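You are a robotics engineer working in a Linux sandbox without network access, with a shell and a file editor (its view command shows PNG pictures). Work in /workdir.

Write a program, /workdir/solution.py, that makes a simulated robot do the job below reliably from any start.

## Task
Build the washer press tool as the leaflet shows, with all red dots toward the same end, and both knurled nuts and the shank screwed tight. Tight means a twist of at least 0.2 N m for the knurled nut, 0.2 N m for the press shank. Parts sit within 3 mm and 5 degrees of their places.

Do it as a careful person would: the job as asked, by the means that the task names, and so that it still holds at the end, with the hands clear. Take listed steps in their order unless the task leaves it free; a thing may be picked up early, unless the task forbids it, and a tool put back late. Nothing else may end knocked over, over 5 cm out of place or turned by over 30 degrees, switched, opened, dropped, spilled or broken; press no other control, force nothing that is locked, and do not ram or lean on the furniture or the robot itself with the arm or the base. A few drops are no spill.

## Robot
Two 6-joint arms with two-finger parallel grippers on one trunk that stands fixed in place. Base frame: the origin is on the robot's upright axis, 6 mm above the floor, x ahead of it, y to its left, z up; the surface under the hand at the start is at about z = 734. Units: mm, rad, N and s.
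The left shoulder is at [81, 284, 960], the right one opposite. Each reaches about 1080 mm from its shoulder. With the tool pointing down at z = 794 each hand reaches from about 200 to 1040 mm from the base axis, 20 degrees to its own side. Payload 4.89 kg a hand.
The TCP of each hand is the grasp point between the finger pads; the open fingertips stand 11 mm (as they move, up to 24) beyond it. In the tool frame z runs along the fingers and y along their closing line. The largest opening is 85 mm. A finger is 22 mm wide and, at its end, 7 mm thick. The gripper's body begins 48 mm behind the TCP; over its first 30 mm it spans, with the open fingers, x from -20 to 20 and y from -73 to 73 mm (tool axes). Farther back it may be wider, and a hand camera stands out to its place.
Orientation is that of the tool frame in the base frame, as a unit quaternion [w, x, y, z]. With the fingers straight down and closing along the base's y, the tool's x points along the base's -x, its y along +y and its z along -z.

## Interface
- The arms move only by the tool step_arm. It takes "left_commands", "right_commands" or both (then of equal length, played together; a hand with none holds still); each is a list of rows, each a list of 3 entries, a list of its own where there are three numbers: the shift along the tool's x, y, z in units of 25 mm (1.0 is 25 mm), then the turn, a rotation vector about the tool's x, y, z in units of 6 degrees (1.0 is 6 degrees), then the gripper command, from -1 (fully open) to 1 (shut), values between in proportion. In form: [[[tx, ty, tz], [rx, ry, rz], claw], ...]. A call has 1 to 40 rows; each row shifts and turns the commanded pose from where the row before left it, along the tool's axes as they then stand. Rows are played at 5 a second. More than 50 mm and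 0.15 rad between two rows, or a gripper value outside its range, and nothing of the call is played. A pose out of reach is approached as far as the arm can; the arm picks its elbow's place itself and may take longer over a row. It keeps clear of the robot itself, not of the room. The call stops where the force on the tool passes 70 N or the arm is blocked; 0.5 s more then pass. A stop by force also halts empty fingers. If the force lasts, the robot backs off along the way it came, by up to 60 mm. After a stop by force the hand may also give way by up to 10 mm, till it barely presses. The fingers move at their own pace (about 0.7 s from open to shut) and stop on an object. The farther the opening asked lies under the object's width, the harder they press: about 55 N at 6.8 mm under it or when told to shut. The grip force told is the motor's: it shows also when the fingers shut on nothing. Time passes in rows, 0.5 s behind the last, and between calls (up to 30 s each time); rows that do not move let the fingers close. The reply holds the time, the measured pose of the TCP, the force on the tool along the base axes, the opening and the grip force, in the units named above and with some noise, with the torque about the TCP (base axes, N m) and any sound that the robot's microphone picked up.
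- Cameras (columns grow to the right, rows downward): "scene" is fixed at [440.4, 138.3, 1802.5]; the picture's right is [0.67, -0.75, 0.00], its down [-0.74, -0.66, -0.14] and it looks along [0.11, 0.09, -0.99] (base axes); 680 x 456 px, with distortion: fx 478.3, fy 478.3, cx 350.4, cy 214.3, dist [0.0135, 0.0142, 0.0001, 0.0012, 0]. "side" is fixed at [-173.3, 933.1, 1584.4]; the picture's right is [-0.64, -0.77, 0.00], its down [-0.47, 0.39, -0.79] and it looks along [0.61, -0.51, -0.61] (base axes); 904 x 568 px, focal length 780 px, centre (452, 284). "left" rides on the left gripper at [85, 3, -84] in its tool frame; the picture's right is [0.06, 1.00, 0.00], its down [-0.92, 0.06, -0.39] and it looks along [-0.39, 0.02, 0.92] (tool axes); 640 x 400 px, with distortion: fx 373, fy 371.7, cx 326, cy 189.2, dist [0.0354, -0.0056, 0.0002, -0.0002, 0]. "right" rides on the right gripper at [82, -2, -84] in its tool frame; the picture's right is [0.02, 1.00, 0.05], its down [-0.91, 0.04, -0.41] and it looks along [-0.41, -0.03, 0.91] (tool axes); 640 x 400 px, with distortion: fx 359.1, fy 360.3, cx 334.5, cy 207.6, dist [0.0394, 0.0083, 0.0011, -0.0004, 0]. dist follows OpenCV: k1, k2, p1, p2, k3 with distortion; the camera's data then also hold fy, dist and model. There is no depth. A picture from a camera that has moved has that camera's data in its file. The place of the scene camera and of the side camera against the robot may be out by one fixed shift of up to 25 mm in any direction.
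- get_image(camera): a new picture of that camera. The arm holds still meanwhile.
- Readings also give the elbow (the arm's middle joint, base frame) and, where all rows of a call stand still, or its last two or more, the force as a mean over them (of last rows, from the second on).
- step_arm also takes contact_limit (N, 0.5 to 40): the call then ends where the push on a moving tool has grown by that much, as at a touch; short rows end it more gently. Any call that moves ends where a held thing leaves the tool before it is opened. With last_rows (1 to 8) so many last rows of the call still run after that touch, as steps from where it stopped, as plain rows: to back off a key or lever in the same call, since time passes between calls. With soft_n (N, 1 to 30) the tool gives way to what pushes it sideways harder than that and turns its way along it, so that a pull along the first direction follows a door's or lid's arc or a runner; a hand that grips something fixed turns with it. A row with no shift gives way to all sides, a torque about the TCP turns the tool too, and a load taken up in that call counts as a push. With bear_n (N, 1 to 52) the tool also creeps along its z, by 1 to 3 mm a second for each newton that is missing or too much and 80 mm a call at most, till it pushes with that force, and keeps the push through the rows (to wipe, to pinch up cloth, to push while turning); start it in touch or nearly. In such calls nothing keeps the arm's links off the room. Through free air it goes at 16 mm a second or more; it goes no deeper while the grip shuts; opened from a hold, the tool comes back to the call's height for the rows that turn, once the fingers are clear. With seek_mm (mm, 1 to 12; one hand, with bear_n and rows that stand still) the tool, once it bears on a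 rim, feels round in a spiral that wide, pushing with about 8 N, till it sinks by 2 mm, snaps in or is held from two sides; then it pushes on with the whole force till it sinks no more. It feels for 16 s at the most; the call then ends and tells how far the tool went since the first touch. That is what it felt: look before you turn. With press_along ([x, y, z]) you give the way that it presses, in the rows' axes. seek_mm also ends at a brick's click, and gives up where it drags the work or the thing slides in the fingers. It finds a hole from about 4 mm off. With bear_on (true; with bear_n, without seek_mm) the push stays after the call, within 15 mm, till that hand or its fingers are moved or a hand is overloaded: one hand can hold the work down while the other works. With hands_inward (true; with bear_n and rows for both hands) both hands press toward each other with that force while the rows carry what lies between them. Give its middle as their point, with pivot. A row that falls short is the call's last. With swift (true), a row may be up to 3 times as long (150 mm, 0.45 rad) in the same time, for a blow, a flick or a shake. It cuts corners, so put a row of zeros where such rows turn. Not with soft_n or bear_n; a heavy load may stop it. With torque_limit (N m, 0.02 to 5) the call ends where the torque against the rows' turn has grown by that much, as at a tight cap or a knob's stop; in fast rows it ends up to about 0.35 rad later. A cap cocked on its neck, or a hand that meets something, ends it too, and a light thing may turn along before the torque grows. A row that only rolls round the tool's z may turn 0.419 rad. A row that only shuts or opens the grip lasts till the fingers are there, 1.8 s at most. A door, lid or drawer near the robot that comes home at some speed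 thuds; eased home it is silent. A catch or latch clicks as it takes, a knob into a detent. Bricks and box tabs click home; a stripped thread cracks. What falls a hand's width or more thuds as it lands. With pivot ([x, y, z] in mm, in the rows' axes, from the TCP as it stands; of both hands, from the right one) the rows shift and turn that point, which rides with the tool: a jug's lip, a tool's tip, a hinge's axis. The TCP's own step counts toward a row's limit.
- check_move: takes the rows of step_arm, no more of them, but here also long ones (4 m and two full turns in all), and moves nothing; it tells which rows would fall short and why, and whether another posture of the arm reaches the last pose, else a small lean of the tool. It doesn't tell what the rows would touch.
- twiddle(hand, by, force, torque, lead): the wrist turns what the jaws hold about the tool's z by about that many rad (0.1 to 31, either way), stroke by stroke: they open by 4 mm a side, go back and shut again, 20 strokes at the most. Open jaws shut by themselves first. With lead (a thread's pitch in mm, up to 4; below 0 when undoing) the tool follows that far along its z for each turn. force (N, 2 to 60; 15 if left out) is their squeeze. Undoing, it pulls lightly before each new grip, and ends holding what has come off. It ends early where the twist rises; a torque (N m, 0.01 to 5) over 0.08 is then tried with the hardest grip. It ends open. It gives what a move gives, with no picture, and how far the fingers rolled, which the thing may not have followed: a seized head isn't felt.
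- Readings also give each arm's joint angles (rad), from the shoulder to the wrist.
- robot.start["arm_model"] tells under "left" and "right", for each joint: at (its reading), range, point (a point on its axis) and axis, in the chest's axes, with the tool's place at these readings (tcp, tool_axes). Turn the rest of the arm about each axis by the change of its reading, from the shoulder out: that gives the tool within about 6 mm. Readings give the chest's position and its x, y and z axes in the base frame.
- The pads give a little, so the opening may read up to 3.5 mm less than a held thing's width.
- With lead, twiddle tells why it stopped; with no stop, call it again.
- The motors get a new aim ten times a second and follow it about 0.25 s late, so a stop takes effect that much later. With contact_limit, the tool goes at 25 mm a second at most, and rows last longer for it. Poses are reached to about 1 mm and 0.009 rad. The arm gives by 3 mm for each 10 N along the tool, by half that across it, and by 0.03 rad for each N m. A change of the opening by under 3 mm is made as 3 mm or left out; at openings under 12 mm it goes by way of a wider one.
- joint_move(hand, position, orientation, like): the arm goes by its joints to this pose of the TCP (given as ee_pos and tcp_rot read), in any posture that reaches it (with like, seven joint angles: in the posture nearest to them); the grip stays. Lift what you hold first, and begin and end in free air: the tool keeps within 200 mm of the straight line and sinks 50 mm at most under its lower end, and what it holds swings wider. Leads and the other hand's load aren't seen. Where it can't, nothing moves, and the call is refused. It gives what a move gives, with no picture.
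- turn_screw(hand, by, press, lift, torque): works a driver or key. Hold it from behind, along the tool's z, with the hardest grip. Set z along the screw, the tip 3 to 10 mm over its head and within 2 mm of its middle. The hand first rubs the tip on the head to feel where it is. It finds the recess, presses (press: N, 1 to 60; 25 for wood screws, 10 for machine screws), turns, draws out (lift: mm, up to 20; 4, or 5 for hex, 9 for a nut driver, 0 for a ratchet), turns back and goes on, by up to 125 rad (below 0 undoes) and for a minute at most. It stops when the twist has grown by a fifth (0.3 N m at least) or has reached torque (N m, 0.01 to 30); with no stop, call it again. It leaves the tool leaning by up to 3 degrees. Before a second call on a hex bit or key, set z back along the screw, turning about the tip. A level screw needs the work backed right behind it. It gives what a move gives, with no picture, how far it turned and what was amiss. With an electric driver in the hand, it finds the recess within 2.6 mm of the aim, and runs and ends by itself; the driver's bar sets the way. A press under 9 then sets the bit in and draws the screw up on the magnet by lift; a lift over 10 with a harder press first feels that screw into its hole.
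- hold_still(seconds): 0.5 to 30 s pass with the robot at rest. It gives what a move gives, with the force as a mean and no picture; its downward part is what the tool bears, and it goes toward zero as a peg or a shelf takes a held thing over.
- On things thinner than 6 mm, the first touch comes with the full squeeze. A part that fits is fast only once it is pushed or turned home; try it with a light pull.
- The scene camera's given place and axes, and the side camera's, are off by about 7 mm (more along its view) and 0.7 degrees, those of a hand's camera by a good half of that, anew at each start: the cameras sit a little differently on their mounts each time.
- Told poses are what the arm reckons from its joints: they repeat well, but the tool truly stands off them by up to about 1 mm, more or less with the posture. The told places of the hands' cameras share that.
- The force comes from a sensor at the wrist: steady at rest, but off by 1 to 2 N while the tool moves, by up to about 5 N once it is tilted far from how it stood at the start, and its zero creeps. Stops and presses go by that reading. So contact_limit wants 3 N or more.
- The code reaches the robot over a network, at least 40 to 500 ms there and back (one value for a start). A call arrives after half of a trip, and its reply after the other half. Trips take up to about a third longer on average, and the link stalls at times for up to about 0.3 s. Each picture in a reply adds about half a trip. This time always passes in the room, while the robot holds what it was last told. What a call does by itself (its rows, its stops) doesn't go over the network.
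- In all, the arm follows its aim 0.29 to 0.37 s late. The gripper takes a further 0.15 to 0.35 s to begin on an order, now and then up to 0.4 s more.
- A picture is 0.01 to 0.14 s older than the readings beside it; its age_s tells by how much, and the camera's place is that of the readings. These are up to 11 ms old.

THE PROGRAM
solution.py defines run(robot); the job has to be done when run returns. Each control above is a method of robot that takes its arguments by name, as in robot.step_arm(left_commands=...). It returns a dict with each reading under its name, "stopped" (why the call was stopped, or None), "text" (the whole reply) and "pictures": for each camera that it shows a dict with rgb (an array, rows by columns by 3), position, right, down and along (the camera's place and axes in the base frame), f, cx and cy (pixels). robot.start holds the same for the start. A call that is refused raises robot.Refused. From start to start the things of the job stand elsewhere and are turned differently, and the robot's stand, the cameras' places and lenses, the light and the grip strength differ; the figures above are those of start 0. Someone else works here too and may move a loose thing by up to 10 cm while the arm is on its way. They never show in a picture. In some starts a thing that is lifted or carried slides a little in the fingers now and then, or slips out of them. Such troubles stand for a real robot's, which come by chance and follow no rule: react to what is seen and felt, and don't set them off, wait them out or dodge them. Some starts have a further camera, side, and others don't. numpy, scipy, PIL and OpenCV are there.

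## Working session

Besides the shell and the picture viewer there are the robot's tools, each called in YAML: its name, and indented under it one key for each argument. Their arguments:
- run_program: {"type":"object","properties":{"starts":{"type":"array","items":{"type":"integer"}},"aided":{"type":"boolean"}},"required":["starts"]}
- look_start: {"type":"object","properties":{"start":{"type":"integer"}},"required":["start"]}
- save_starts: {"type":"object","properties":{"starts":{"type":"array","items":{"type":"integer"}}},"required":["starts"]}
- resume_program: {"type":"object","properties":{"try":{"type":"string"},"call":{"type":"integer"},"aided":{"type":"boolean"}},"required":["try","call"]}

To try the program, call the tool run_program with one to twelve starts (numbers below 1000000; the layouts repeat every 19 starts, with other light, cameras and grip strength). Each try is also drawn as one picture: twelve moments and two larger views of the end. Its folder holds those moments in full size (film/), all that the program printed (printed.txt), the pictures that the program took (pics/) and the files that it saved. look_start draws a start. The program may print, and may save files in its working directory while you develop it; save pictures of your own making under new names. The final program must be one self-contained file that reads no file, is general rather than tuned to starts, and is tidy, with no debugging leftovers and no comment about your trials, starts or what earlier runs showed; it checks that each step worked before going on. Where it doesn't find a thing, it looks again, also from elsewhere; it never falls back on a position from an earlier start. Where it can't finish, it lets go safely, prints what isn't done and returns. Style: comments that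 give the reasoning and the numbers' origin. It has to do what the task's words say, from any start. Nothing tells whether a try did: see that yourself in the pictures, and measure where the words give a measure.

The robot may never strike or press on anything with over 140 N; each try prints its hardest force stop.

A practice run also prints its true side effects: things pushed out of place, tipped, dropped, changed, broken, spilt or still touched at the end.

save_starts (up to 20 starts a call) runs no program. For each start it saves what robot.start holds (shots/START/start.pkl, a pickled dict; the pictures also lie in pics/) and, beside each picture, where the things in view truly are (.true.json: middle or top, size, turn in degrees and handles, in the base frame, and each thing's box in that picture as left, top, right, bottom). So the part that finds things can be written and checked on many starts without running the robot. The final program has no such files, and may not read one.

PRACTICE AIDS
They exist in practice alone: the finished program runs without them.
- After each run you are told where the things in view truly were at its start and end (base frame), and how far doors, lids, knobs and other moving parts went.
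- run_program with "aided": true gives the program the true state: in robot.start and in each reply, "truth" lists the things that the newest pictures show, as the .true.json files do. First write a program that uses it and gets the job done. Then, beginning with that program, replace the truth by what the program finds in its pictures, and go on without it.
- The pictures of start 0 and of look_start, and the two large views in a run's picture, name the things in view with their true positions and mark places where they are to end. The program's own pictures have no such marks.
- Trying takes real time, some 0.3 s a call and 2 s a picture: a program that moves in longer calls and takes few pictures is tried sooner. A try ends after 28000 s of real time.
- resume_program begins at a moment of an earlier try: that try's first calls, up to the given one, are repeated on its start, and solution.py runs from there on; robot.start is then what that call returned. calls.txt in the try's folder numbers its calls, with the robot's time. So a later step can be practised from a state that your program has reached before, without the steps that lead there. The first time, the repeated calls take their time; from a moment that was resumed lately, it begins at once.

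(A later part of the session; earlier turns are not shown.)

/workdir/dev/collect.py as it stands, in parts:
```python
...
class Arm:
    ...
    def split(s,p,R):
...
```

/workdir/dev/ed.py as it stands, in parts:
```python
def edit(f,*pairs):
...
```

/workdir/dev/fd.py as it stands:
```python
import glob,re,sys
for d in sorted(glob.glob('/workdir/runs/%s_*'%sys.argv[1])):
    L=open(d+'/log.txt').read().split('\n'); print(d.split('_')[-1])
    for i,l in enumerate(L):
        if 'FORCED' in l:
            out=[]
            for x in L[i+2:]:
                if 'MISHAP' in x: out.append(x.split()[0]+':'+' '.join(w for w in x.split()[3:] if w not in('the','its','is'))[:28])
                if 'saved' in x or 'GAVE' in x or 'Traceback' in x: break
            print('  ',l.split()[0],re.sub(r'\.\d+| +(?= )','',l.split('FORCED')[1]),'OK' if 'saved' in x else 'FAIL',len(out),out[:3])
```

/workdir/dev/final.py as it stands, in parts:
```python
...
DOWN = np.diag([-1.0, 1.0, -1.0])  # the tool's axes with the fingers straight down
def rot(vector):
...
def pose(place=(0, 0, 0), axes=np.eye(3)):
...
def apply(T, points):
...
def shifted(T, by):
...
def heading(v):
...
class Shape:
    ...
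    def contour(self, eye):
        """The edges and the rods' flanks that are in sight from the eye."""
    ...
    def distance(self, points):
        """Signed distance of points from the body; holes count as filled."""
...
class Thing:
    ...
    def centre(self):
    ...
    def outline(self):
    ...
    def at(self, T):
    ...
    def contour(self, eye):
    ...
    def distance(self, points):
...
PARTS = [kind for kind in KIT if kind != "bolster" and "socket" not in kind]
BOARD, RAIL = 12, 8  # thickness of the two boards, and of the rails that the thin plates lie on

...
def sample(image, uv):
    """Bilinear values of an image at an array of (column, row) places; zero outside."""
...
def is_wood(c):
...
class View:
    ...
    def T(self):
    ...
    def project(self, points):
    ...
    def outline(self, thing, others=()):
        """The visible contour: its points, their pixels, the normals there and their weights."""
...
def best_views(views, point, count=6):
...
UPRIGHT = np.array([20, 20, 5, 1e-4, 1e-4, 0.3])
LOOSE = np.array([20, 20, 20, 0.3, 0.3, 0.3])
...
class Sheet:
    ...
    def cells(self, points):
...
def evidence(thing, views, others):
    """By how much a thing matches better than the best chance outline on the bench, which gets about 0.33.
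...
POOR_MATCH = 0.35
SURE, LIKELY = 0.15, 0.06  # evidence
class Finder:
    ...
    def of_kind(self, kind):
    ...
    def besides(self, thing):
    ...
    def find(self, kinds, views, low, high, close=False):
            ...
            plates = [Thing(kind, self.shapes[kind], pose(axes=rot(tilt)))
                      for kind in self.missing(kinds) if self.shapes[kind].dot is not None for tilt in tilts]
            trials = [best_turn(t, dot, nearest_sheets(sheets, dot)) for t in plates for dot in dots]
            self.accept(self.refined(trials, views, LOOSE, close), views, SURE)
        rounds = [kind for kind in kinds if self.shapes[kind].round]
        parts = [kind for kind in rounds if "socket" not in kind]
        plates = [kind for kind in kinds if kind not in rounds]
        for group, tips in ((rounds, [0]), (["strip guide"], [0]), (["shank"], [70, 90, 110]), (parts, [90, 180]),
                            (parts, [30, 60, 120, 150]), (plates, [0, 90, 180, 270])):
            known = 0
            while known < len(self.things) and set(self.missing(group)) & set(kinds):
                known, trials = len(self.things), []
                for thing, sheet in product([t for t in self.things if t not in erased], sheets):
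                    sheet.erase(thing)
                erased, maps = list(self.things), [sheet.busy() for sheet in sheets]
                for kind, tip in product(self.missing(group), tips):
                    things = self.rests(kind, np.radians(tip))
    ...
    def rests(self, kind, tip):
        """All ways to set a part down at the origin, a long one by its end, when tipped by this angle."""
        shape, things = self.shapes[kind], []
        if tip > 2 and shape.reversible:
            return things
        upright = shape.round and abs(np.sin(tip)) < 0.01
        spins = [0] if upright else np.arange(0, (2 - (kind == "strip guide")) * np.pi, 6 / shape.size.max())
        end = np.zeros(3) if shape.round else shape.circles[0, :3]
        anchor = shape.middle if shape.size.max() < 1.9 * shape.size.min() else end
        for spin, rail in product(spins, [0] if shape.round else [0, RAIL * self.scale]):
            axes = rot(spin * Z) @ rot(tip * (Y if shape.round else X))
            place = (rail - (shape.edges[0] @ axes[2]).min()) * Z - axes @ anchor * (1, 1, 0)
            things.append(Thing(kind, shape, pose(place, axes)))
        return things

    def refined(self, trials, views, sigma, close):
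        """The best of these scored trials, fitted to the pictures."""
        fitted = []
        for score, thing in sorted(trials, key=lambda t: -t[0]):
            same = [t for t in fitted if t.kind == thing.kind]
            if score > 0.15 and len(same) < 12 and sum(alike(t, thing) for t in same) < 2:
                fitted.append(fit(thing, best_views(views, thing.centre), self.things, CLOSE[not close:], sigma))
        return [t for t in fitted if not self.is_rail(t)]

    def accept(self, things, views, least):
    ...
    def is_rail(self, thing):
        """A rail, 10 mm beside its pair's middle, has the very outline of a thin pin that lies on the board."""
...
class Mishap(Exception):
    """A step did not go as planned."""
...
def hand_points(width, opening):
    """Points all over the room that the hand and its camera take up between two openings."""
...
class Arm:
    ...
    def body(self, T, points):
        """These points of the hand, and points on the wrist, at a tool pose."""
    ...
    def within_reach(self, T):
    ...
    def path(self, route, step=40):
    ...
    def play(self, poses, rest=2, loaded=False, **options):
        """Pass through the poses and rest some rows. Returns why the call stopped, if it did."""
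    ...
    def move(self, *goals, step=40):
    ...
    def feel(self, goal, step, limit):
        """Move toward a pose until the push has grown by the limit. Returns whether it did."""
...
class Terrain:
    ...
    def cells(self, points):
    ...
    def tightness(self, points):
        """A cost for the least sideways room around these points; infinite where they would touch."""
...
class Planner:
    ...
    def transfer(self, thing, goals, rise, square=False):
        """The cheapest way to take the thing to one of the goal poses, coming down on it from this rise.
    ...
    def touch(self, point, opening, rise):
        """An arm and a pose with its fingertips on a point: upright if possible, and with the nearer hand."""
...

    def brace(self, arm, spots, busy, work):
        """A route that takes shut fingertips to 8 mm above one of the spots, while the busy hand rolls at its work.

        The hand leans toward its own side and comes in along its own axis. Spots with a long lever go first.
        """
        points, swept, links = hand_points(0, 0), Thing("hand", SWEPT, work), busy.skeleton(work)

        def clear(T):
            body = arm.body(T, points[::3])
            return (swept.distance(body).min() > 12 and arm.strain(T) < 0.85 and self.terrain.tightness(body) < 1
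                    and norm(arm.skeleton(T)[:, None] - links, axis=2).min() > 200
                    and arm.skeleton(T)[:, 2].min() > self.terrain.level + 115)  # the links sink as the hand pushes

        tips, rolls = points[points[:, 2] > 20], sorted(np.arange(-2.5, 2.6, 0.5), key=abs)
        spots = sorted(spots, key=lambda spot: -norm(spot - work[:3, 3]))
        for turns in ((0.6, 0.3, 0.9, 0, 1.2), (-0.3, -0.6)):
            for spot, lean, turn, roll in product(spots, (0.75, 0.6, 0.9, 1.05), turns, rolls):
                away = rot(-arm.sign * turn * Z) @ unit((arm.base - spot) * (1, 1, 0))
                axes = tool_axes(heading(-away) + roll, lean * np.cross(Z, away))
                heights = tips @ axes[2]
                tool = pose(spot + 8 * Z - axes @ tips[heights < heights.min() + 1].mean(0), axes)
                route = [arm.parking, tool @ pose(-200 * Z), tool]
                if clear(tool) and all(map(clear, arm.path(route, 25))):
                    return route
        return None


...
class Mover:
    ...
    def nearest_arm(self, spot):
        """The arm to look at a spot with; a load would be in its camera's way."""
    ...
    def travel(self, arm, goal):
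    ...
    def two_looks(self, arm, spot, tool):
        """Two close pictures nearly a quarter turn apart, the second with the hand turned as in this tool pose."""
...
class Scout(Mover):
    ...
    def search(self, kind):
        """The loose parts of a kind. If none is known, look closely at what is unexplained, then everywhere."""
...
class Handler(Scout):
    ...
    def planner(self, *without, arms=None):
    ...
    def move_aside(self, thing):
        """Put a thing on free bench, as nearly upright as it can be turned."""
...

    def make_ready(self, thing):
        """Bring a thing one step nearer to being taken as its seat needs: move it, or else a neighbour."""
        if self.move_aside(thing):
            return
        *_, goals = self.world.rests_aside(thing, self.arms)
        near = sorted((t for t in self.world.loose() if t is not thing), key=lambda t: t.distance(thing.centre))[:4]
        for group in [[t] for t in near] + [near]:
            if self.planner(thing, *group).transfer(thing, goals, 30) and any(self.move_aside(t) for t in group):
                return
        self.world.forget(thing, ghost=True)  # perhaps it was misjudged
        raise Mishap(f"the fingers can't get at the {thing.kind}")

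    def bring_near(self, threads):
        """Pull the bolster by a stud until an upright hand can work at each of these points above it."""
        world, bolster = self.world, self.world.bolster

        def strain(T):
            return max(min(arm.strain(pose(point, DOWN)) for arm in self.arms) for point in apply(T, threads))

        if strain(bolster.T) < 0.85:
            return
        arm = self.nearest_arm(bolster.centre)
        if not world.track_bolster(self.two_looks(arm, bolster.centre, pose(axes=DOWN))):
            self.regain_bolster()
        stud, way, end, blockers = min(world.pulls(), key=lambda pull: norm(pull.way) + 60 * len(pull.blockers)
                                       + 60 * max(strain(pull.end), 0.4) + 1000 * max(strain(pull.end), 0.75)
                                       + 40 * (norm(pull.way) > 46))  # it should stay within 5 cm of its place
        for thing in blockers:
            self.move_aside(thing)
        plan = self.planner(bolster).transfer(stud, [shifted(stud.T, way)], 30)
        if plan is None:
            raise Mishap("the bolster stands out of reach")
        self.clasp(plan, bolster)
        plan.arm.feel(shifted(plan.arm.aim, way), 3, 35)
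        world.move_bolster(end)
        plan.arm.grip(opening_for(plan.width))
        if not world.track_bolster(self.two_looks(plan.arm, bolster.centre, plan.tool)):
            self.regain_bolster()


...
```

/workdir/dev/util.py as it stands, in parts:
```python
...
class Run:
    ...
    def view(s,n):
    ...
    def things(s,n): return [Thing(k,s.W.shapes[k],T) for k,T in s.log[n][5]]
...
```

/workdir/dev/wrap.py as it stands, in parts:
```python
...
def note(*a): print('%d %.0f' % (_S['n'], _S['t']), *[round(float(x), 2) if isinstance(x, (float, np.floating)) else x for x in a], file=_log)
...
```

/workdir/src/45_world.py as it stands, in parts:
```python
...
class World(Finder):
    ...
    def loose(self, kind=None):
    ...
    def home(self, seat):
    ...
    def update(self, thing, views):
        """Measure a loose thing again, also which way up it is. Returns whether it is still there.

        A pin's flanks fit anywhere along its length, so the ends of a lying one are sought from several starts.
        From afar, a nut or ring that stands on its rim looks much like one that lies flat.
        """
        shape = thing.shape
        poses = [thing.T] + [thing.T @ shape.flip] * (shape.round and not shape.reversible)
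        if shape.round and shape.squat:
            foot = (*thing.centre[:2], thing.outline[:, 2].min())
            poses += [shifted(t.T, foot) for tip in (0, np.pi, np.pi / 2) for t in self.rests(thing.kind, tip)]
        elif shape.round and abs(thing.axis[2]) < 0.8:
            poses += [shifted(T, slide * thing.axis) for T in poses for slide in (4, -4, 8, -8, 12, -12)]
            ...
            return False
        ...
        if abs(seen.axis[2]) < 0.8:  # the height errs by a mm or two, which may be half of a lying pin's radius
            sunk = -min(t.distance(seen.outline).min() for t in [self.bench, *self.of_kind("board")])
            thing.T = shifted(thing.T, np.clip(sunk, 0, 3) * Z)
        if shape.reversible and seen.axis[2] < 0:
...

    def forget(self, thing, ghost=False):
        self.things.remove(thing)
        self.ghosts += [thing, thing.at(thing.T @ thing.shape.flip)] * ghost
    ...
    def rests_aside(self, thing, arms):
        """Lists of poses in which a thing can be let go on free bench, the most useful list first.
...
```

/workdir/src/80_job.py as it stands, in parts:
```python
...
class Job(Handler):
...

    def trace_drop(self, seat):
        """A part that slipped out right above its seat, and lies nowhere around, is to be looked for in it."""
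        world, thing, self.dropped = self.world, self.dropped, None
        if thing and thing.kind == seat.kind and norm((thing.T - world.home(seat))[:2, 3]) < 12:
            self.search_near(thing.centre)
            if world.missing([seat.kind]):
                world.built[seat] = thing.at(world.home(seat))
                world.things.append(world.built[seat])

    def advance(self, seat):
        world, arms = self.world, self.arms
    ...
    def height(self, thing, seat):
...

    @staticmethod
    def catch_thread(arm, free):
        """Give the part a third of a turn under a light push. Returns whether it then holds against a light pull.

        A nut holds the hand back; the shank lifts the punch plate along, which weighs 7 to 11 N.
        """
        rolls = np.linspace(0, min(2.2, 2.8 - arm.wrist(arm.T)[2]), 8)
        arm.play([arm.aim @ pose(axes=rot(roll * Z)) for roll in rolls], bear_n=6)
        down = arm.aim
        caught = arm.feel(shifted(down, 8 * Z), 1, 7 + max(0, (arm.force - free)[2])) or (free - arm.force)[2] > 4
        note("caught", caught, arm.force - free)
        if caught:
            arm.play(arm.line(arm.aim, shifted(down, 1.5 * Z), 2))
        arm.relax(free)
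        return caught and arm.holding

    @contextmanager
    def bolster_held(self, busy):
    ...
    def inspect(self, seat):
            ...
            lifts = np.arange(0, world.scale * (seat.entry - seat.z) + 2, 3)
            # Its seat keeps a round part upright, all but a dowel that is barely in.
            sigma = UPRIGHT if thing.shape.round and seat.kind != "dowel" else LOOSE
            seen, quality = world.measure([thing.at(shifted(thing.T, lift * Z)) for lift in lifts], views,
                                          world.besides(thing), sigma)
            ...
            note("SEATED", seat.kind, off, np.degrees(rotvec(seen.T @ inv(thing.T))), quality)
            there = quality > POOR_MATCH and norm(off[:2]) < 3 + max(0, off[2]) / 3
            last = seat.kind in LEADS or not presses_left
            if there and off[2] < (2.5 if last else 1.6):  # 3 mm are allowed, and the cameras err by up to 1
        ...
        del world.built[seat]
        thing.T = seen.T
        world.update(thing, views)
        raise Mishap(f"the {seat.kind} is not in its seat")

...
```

View /workdir/dev/a.jpg

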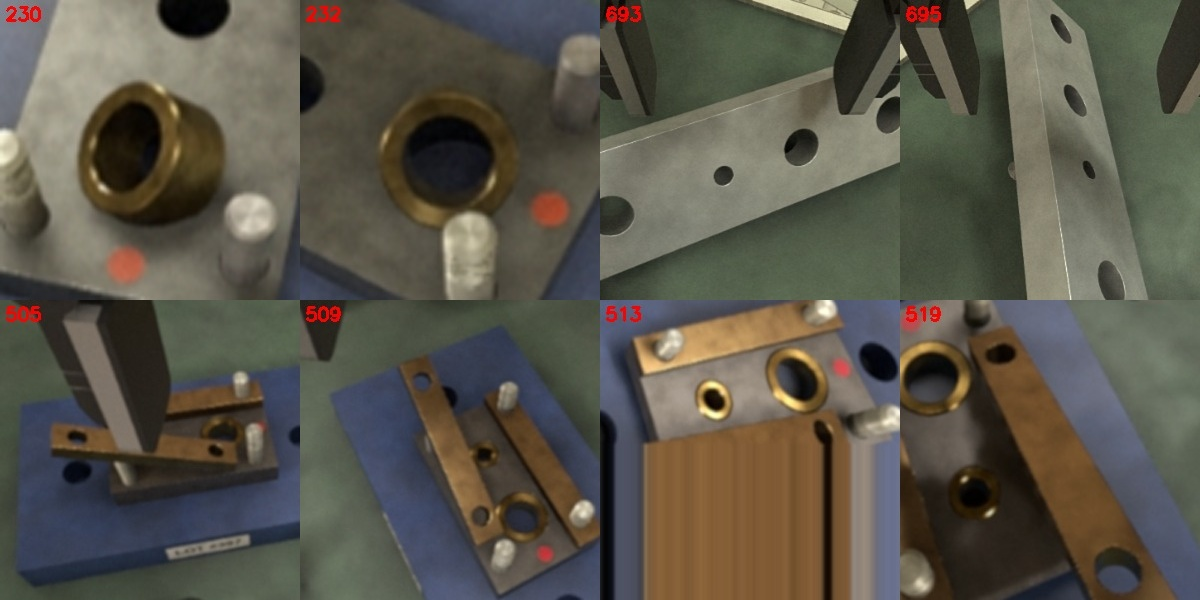

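```bash
cd /workdir && cp -r src /tmp/src_ctx8a && grep -n "def census" -A12 src/35_bench.py; cat runs/0{18,21,23,30}_*/log.txt | grep SEATED | python3 -c "
import sys,re,collections
d=collections.defaultdict(list)
for l in sys.stdin:
    m=re.search(r'SEATED ([a-z ]+) \[(.*?)\]',l); z=float(m[2].split()[2]); d[m[1]].append((float(l.split()[-1]),z))
for k,v in d.items(): print(k,len(v),sorted(q for q,z in v)[:4],sorted(z for q,z in v)[:3])
"
cat > dev/e.py <<'E'
from ed import edit
edit('src/40_find.py',
'''                            (parts, [30, 60, 120, 150]), (plates, [0, 90, 180, 270])):''',
'''                            (parts, [30, 60, 120, 150]), (["strip guide"], [10, 20, 32]), (plates, [0, 90, 180, 270])):''',
'''        """All ways to set a part down at the origin, a long one by its end, when tipped by this angle."""''',
'''        """All ways to set a part down at the origin, a long one by its end, when tipped by this angle.

        A plate rolls from face to face about its length, but leans with one end up.
        """''',
'''        spins = [0] if upright else np.arange(0, (2 - (kind == "strip guide")) * np.pi, 6 / shape.size.max())
''','''        endwise = shape.round or abs(np.sin(2 * tip)) > 0.01
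        period = np.pi if shape.reversible and not endwise else 2 * np.pi
        spins = [0] if upright else np.arange(0, period, 6 / shape.size.max())
''',
'rot(tip * (Y if shape.round else X))','rot(tip * (Y if endwise else X))',
'''        return [t for t in fitted if not self.is_rail(t)]
''','''        # What shows by less than one whole outline in all pictures together may match on a single edge.
        return [t for t in fitted if not self.is_rail(t)
                and sum(len(v.outline(t, self.things)[0]) / (len(t.contour(v.eye)[0]) + 1)
                        for v in best_views(views, t.centre)) > 1]
''')
edit('src/45_world.py',
'''            sunk = -min(t.distance(seen.outline).min() for t in [self.bench, *self.of_kind("board")])
''','''            sunk = -min(t.distance(seen.outline).min() for t in [self.bench, *self.besides(thing)] if not t.shape.round)
''',
'''    def forget(self, thing, ghost=False):
''','''    @staticmethod
    def shows_in_seat(thing, views, quality):
        """Whether a part that matches this well is really there, and not just the outline of its seat.

        The stack under a plate matches by up to 0.4. A ring's hole matches as well as the ring, but isn't of brass.
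        """
        if "ring" in thing.kind:
            (_, _, top, bore), width = thing.shape.circles[-1], thing.shape.size[0]
            face = apply(thing.T, top * Z + (bore + width) / 4 * np.array([rot(a * Z) @ X for a in range(25)]))
            colours = np.vstack([sample(view.colour, view.project(face)) for view in views])
            note("brass", is_wood(colours).mean(), np.median(colours[:, 1] - colours[:, 2]))
            if is_wood(colours).mean() < 0.5:
                return False
        return quality > (POOR_MATCH if thing.shape.round else 0.45)

    def forget(self, thing, ghost=False):
''')
edit('src/60_plan.py',
'''    def brace(self, arm, spots, busy, work):
''','''    def drag(self, thing, others, goals):
        """An arm, a pose with its fingertips on a thing's top, and the shortest free way to where it can be taken."""
        top, points = np.r_[thing.centre[:2], thing.outline[:, 2].max()], hand_points(0, 0)
        gaps = [(t, min(t.distance(thing.outline).min(), 2) - 1) for t in others]
        for length, turn in product((15, 30, 45, 60), np.arange(16) * np.pi / 8):
            along = rot((heading(thing.T[:3, 2 if thing.shape.round else 0]) + turn) * Z) @ X
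            steps = np.outer(np.arange(0, length + 1, 5), along)
            if (np.ptp(self.terrain.height[self.terrain.cells(top + steps)]) > 1  # it would fall off an edge
                    or any(t.distance(thing.outline + steps[:, None]).min() < gap for t, gap in gaps)):
                continue
            arm, tool = self.touch(top + 5 * along, 0, 30)
            if (arm and all(self.terrain.tightness(arm.body(shifted(tool, s), points)) < np.inf for s in steps)
                    and all(self.transfer(thing.at(shifted(thing.T, s)), goals, 30) for s in steps[-2:])):
                return arm, tool, steps[-1]
        return None, None, None

    def brace(self, arm, spots, busy, work):
''')
edit('src/75_handle.py',
('''    def make_ready(self, thing):''','''    def bring_near('''),
'''    def make_ready(self, thing):
        """Bring a thing one step nearer to being taken as its seat needs: move it or a neighbour, or else drag it."""
        world = self.world
        if self.move_aside(thing):
            return
        *_, goals = world.rests_aside(thing, self.arms)
        near = sorted((t for t in world.loose() if t is not thing), key=lambda t: t.distance(thing.centre))[:4]
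        for group in [[t] for t in near] + [near]:
            if self.planner(thing, *group).transfer(thing, goals, 30) and any(self.move_aside(t) for t in group):
                return
        views = self.two_looks(self.nearest_arm(thing.centre), thing.centre, pose(axes=DOWN))
        if not world.update(thing, views) or self.move_aside(thing):  # it had been misjudged from afar
            return
        sure = evidence(thing, views, world.things) > LIKELY
        world.forget(thing, ghost=not sure)
        if not (sure and self.drag(thing, goals)):
            raise Mishap(f"the fingers can't get at the {thing.kind}")

    def drag(self, thing, goals):
        """Draw a thing out into the open with the fingertips on its top: the pads hold better than what it lies on."""
        arm, tool, way = self.planner().drag(thing, self.world.things, goals)
        if arm is None:
            return False
        arm.opening = 0
        self.travel(arm, shifted(tool, 15 * Z))
        if arm.feel(shifted(tool, -5 * Z), 2, 4):
            pressed = shifted(arm.aim, -1.5 * Z)
            arm.play(arm.path((arm.aim, pressed, shifted(pressed, way)), 3), contact_limit=20)
        note("dragged", thing.kind, thing.centre, way, (arm.T - tool)[:3, 3], arm.force)
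        arm.move(arm.within_reach(shifted(arm.aim, 35 * Z)), step=10)
        return True

''')
edit('src/80_job.py',
('''    def trace_drop(self, seat):''','''    def advance('''),
'''    def trace_drop(self, seat):
        """A part that slipped out right above its seat is first looked for in it."""
        world, thing, self.dropped = self.world, self.dropped, None
        if thing and thing.kind == seat.kind and norm((thing.T - world.home(seat))[:2, 3]) < 20:
            world.lost.clear()
            world.built[seat] = thing.at(world.home(seat))
            world.things.append(world.built[seat])

''',
'''            # Its seat keeps a round part upright, all but a dowel that is barely in.
            sigma = UPRIGHT if thing.shape.round and seat.kind != "dowel" else LOOSE
''','''            # Its seat keeps a round part upright, all but a dowel or a ring that is barely in.
            sigma = UPRIGHT if thing.shape.round and seat.kind != "dowel" and "ring" not in seat.kind.split() else LOOSE
''',
'''            there = quality > POOR_MATCH and norm(off[:2]) < 3 + max(0, off[2]) / 3
''','''            shows = world.shows_in_seat(seen, views, quality) and off[2] > -5
            there = shows and norm(off[:2]) < 3 + max(0, off[2]) / 3
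''',
'''        thing.T = seen.T
        world.update(thing, views)
''','''        if shows:
            thing.T = seen.T
        else:
            world.forget(thing)
''')
edit('src/45_world.py','if "ring" in thing.kind:','if thing.kind in RINGS:')
edit('src/80_job.py','seat.kind != "dowel" and "ring" not in seat.kind.split() else','seat.kind not in ("dowel", *RINGS) else')
edit('src/20_parts.py','BOARD, RAIL =','RINGS = ("small ring", "large ring")\nBOARD, RAIL =')
E
cd dev && python3 e.py; cd ..; dev/build.sh; python3 dev/lint.py; awk 'length>120' dev/final.py; cat dev/t5.py
```

```text
10:def census(views, grid, vote):
11-    """For each grid point the mean vote of the colours it has in the views that see it."""
12-    total, count = 0, 0.01
13-    for view in views:
14-        colour, seen = view.laid_on(grid)
15-        total, count = total + vote(colour) * seen, count + seen
16-    return total / count
17-
18-
19-def best_run(values):
20-    """Start and end of the stretch with the largest sum."""
21-    sums = np.r_[0, np.cumsum(values)]
22-    end = (sums - np.minimum.accumulate(sums)).argmax()
dowel 98 [0.26, 0.33, 0.46, 0.46] [-1.53, -1.48, -1.37]
die plate 46 [0.63, 0.68, 0.7, 0.7] [-0.73, -0.69, -0.62]
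large ring 46 [0.56, 0.57, 0.58, 0.59] [-1.2, -1.08, -0.96]
small ring 47 [0.45, 0.54, 0.56, 0.56] [-1.6, -1.08, -1.03]
strip guide 92 [0.65, 0.66, 0.66, 0.66] [-1.09, -1.02, -0.98]
stripper plate 45 [0.71, 0.72, 0.72, 0.75] [-0.46, -0.4, -0.34]
nut 85 [0.54, 0.54, 0.54, 0.55] [-0.34, -0.29, -0.29]
pillar 84 [0.47, 0.48, 0.49, 0.5] [-1.35, -1.24, -1.19]
spring 84 [0.63, 0.64, 0.65, 0.65] [-1.79, -1.66, -1.61]
punch plate 42 [0.66, 0.68, 0.69, 0.7] [-1.07, -0.59, -0.54]
large punch 41 [0.53, 0.54, 0.54, 0.55] [-0.0, 0.19, 0.21]
small punch 41 [0.48, 0.48, 0.49, 0.5] [-0.32, -0.3, -0.22]
backing plate 41 [0.59, 0.61, 0.64, 0.66] [-0.93, -0.76, -0.74]
shank 41 [0.48, 0.49, 0.49, 0.49] [-1.47, -1.44, -1.28]
unused run
undefined set()
from util import *
for s in map(int,sys.argv[1:]):
    V,W,tr=loadw(s); views=[v for v in V if v.tag=='survey']; t0=time.time(); n=len(W.things)
    P=np.array([v.eye for v in views]); W.find(list(KIT),views,P.min(0)-60,P.max(0)+[250,100,0])
    bad=[(x['name'],round(d,1)) for x in tr for d in [min([norm(t.centre-x['centre']) for t in W.of_kind(NAME.get(x['name'],x['name']))]+[99])] if d>2.5]
    print(s,'%.1fs'%(time.time()-t0),'missing',W.missing(KIT),'bad',bad,'low',[(t.kind,round(float(t.q),2)) for t in W.things[n:] if t.q<.55],'tilted',[(t.kind,round(np.degrees(np.arccos(min(1,t.axis[2])))),round(float(t.q),2)) for t in W.things[n:] if t.axis[2]<.999],flush=True)
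    pickle.dump([(t.kind,t.T) for t in W.things[n:]],open(f'../data/found{s}.pkl','wb'))
```

```bash
cd /workdir && wc -l src/*.py && ls dev
```

```text
     9 src/05_head.py
   197 src/10_math.py
    50 src/20_parts.py
   252 src/30_view.py
   111 src/35_bench.py
   281 src/40_find.py
   184 src/45_world.py
   217 src/50_arm.py
   200 src/60_plan.py
    71 src/65_move.py
   124 src/70_see.py
   217 src/75_handle.py
   317 src/80_job.py
  2230 total
__pycache__
a.jpg
a.png
b.jpg
base0.py
build.sh
collect.py
drops.py
e.py
ed.py
ends.py
fd.py
final.py
lib.py
lint.py
mont.py
o1
o1.txt
o2
o2.txt
pr.py
q.py
route.pkl
servo.py
side0.jpg
side1.jpg
side2.jpg
side3.jpg
side4.jpg
sum.py
t.py
t1.py
t10.py
t11.py
t12.py
t13.py
t14.py
t15.py
t16.py
t17.py
t2.py
t3.py
t4.py
t5.py
t6.py
t7.py
t8.py
t9.py
tw.py
util.py
wrap.py
x.py
y.py
```

```bash
cd /workdir && cat src/45_world.py
```

```text
Pull = namedtuple("Pull", "stud way end blockers")


class World(Finder):
    """What is known of the bench and of everything on it, as the work goes on."""

    def __init__(self, bench, bolster, leaflet):
        super().__init__(bench, bolster, leaflet)
        self.lost = []  # where something went missing or was felt, and has not been looked for yet
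        self.spots = self.room = None  # spots of bare mat, and how far the mat is bare around each

    def start_over(self, views):
        """Forget all that is loose, and find it in pictures of the whole bench."""
        eyes = np.array([view.eye for view in views])
        low, high = eyes.min(0) - 100, eyes.max(0) + (250, 100, 0)
        self.things = [self.bolster, *self.built.values(), *self.of_kind("leaflet"),
                       *find_boards(views, self.bench, low, high, BOARD * self.scale)]
        self.ghosts.clear()
        self.find(list(KIT), views, low, high)
        grid = level_grid(low, high, 5.0, self.level)
        bare = cv2.medianBlur(np.uint8(census(views, grid, is_mat) > 0.5), 3)
        room = 5 * cv2.distanceTransform(np.pad(bare, 1), cv2.DIST_L2, 5)[1:-1, 1:-1]
        self.spots, self.room = grid[room > 15], room[room > 15]

    def loose(self, kind=None):
        return [t for t in self.things if t.kind in ([kind] if kind else PARTS) and t not in self.built.values()]

    def on_bolster(self, thing):
        return self.bolster.distance(np.r_[thing.centre[:2], self.level + 10]) < 0

    def home(self, seat):
        return self.bolster.T @ pose(self.scale * np.array([seat.x, seat.y, seat.z]))

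    def top_near(self, points, distance):
        """The height of the tallest thing, the leaflet apart, within this distance of any of the points."""
        outlines = np.vstack([t.outline for t in self.things if t.kind != "leaflet"])
        near = np.any([norm((outlines - point)[:, :2], axis=1) < distance for point in points], axis=0)
        return outlines[near, 2].max(initial=self.level)

    @staticmethod
    def measure(guesses, views, others, sigma=LOOSE):
        """The best fit from any of these guesses, and its match. The first wins unless another is clearly better.

        A tilt that moves no edge by 1.8 mm is within the cameras' error, and is taken for none.
        """
        found = []
        for guess in guesses:
            seen = fit(guess, views, others, CLOSE, sigma)
            tilt = swing(seen.axis, np.copysign(1, seen.axis[2]) * Z)
            if norm(tilt) * seen.shape.radius < 4:
                level = fit(seen.at(turned(seen.T, tilt, seen.centre)), views, others, CLOSE[1:], UPRIGHT)
                if norm(tilt) * seen.shape.radius < 1.8 or match(level, views, others) > match(seen, views, others):
                    seen = level
            found.append((seen, match(seen, views, others)))
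        best = max(found, key=lambda f: f[1])
        note("measure", guess.kind, found[0][0].centre - guesses[0].centre, np.array([f[1] for f in found[:9]]))
        return best if best[1] > found[0][1] + 0.04 else found[0]

    def update(self, thing, views):
        """Measure a loose thing again, also which way up it is. Returns whether it is still there.

        A pin's flanks fit anywhere along its length, so the ends of a lying one are sought from several starts.
        From afar, a nut or ring that stands on its rim looks much like one that lies flat.
        """
        shape = thing.shape
        poses = [thing.T] + [thing.T @ shape.flip] * (shape.round and not shape.reversible)
        if shape.round and shape.squat:
            foot = (*thing.centre[:2], thing.outline[:, 2].min())
            poses += [shifted(t.T, foot) for tip in (0, np.pi, np.pi / 2) for t in self.rests(thing.kind, tip)]
        elif shape.round and abs(thing.axis[2]) < 0.8:
            poses += [shifted(T, slide * thing.axis) for T in poses for slide in (4, -4, 8, -8, 12, -12)]
        seen, quality = self.measure([thing.at(T) for T in poses], views, self.besides(thing))
        if quality < POOR_MATCH or evidence(seen, views, self.besides(thing)) < -0.05:
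            self.forget(thing, ghost=True)
            return False
        thing.T = seen.T
        if abs(seen.axis[2]) < 0.8:  # the height errs by a mm or two, which may be half of a lying pin's radius
            sunk = -min(t.distance(seen.outline).min() for t in [self.bench, *self.besides(thing)] if not t.shape.round)
            thing.T = shifted(thing.T, np.clip(sunk, 0, 3) * Z)
        if shape.reversible and seen.axis[2] < 0:
            thing.T = thing.T @ shape.flip
        return True

    @staticmethod
    def shows_in_seat(thing, views, quality):
        """Whether a part that matches this well is really there, and not just the outline of its seat.

        The stack under a plate matches by up to 0.4. A ring's hole matches as well as the ring, but isn't of brass.
        """
        if thing.kind in RINGS:
            (_, _, top, bore), width = thing.shape.circles[-1], thing.shape.size[0]
            face = apply(thing.T, top * Z + (bore + width) / 4 * np.array([rot(a * Z) @ X for a in range(25)]))
            colours = np.vstack([sample(view.colour, view.project(face)) for view in views])
            note("brass", is_wood(colours).mean(), np.median(colours[:, 1] - colours[:, 2]))
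            if is_wood(colours).mean() < 0.5:
                return False
        return quality > (POOR_MATCH if thing.shape.round else 0.45)

    def forget(self, thing, ghost=False):
        self.things.remove(thing)
        self.ghosts += [thing, thing.at(thing.T @ thing.shape.flip)] * ghost
        self.lost.append(thing.centre)

    def move_bolster(self, T):
        change = T @ inv(self.bolster.T)
        for thing in [self.bolster, *self.built.values()]:
            thing.T = change @ thing.T

    def track_bolster(self, views, guess=None):
        """Follow the bolster, which slides easily, with all that is on it. Returns whether the views show it."""
        before = self.bolster.T
        self.move_bolster(before if guess is None else guess)
        others = self.besides(self.bolster)
        best, T = 0.41, before
        for reaches in (CLOSE, (20, 14, 10) + CLOSE):
            seen = fit(self.bolster, views, others, reaches, UPRIGHT)
            quality = match(seen, views, others)
            note("bolster", (seen.T - before)[:3, 3], np.degrees(rotvec(seen.T @ inv(before))[2]), quality) if reaches == CLOSE or quality > best + 0.04 else 0
            # Where few edges show, a fit can slide along the line of sight, and then leaves the bench.
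            if quality > best + 0.04 and abs(seen.T[2, 3] - self.level) < 4:
                best, T = quality, seen.T
        self.move_bolster(T)
        return T is not before

    def moved_bolster(self, views):
        """The bolster's likeliest pose after a move of up to 12 cm and any turn."""
        sheets = [Sheet(view, self.level) for view in views]
        spots = level_grid((-120, -120), (121, 121), 2.5, 0).reshape(-1, 3)
        turns = [self.bolster.at(self.bolster.T @ pose(axes=rot(a * Z))) for a in np.arange(-1.6, 1.6, 0.03)]
        return right_way_round(max((best_shift(t, spots, sheets) for t in turns), key=lambda f: f[0])[1], views).T

    def pulls(self):
        """The ways to drag the bolster by a stud, roughly toward the robot, and the parts in each way."""
        size, height = self.bolster.shape.size, self.shapes["dowel"].size[2]
        near = [(t, t.outline) for t in self.besides(self.bolster) if t not in self.built.values()]
        for (x, y), angle in product(self.scale * np.array(STUDS), np.arange(-1.2, 1.3, 0.2)):
            stud = Thing("dowel", self.shapes["dowel"], self.bolster.T @ pose((x, y, size[2] - height)))
            T, step = self.bolster.T, rot(angle * Z) @ (-5, 0, 0)
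            for n in range(1, 30):
                # Pulled off its middle it trails round; its friction acts about 90 mm from the middle.
                lever = T[:3, :3] @ (x, y, 0)
                T = shifted(turned(T, np.cross(lever, step) / (lever @ lever + 90 ** 2), T[:3, 3] + lever), step)
                met = [t for t, outline in near if self.bolster.at(T).distance(outline).min() < 4]
                if any(t.kind not in PARTS for t in met):
                    break
                yield Pull(stud, n * step, T, met)

    def roomy_spots(self, thing, arms):
        """Three spots of bare mat that both arms reach, with room for a thing and the fingers round it."""
        room = np.min([self.room] + [t.distance(self.spots + 5 * Z) for t in self.things], axis=0)
        reach = np.max([norm((self.spots - arm.base)[:, :2], axis=1) for arm in arms], axis=0)
        score = (np.minimum(room, thing.shape.radius + 50) - 0.4 * np.maximum(reach - 820, 0)
                 - 0.02 * norm(self.spots - thing.centre, axis=1) - 1000 * (room < thing.shape.radius + 5))
        for _ in range(3):
            spot = self.spots[score.argmax()]
            score[norm(self.spots - spot, axis=1) < 40] -= 50
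            yield spot

    def rests_aside(self, thing, arms):
        """Lists of poses in which a thing can be let go on free bench, the most useful list first.

        Best is upright; a ring or nut also falls upright from a tilt. What can't be turned that far in one go
        is left a quarter turn from upright and pointing another way. At worst it is only brought into the open.
        A leaning finger may reach lower than the thing, which must then drop by a small gap.
        """
        shape, axes, tilt = thing.shape, thing.T[:3, :3], np.arccos(np.clip(thing.axis[2], -1, 1))
        hinges = [unit(np.cross(thing.axis, Z))] if abs(thing.axis[2]) < 0.99 else around(thing)

        def tilted(angle):
            return [rot((tilt - angle) * hinge) @ axes for hinge in hinges]

        ways = [([np.eye(3)], 0)]  # the thing's axes, and the gap under it
        if shape.squat and tilt > 0.6:
            ways += [(tilted(0.45), 0), (tilted(0.45), 5)] if shape.round else [([np.eye(3)], 6), ([np.eye(3)], 14)]
        if tilt > 1:
            quarters = tilted(np.pi / 2) if shape.round else [rot(s * np.pi / 2 * Y) for s in (1, -1)]
            ways += [(quarters, gap) for gap in (0, 6, 14)[:1 + 2 * shape.round]]
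        spots, spins = list(self.roomy_spots(thing, arms)), np.radians(np.arange(0, 360, 15))
        for choices, gap in ways + [([axes], 0), ([axes], 6)]:
            posed = [thing.at(pose(axes=rot(spin * Z) @ a)) for a in choices for spin in spins]
            posed = [t for t in posed if t.axis[:2] @ thing.axis[:2] < 0.2]
            feet = [(*t.centre[:2], t.outline[:, 2].min() - gap) for t in posed]
            yield [shifted(t.T, spot - foot) for spot in spots for t, foot in zip(posed, feet)]
```

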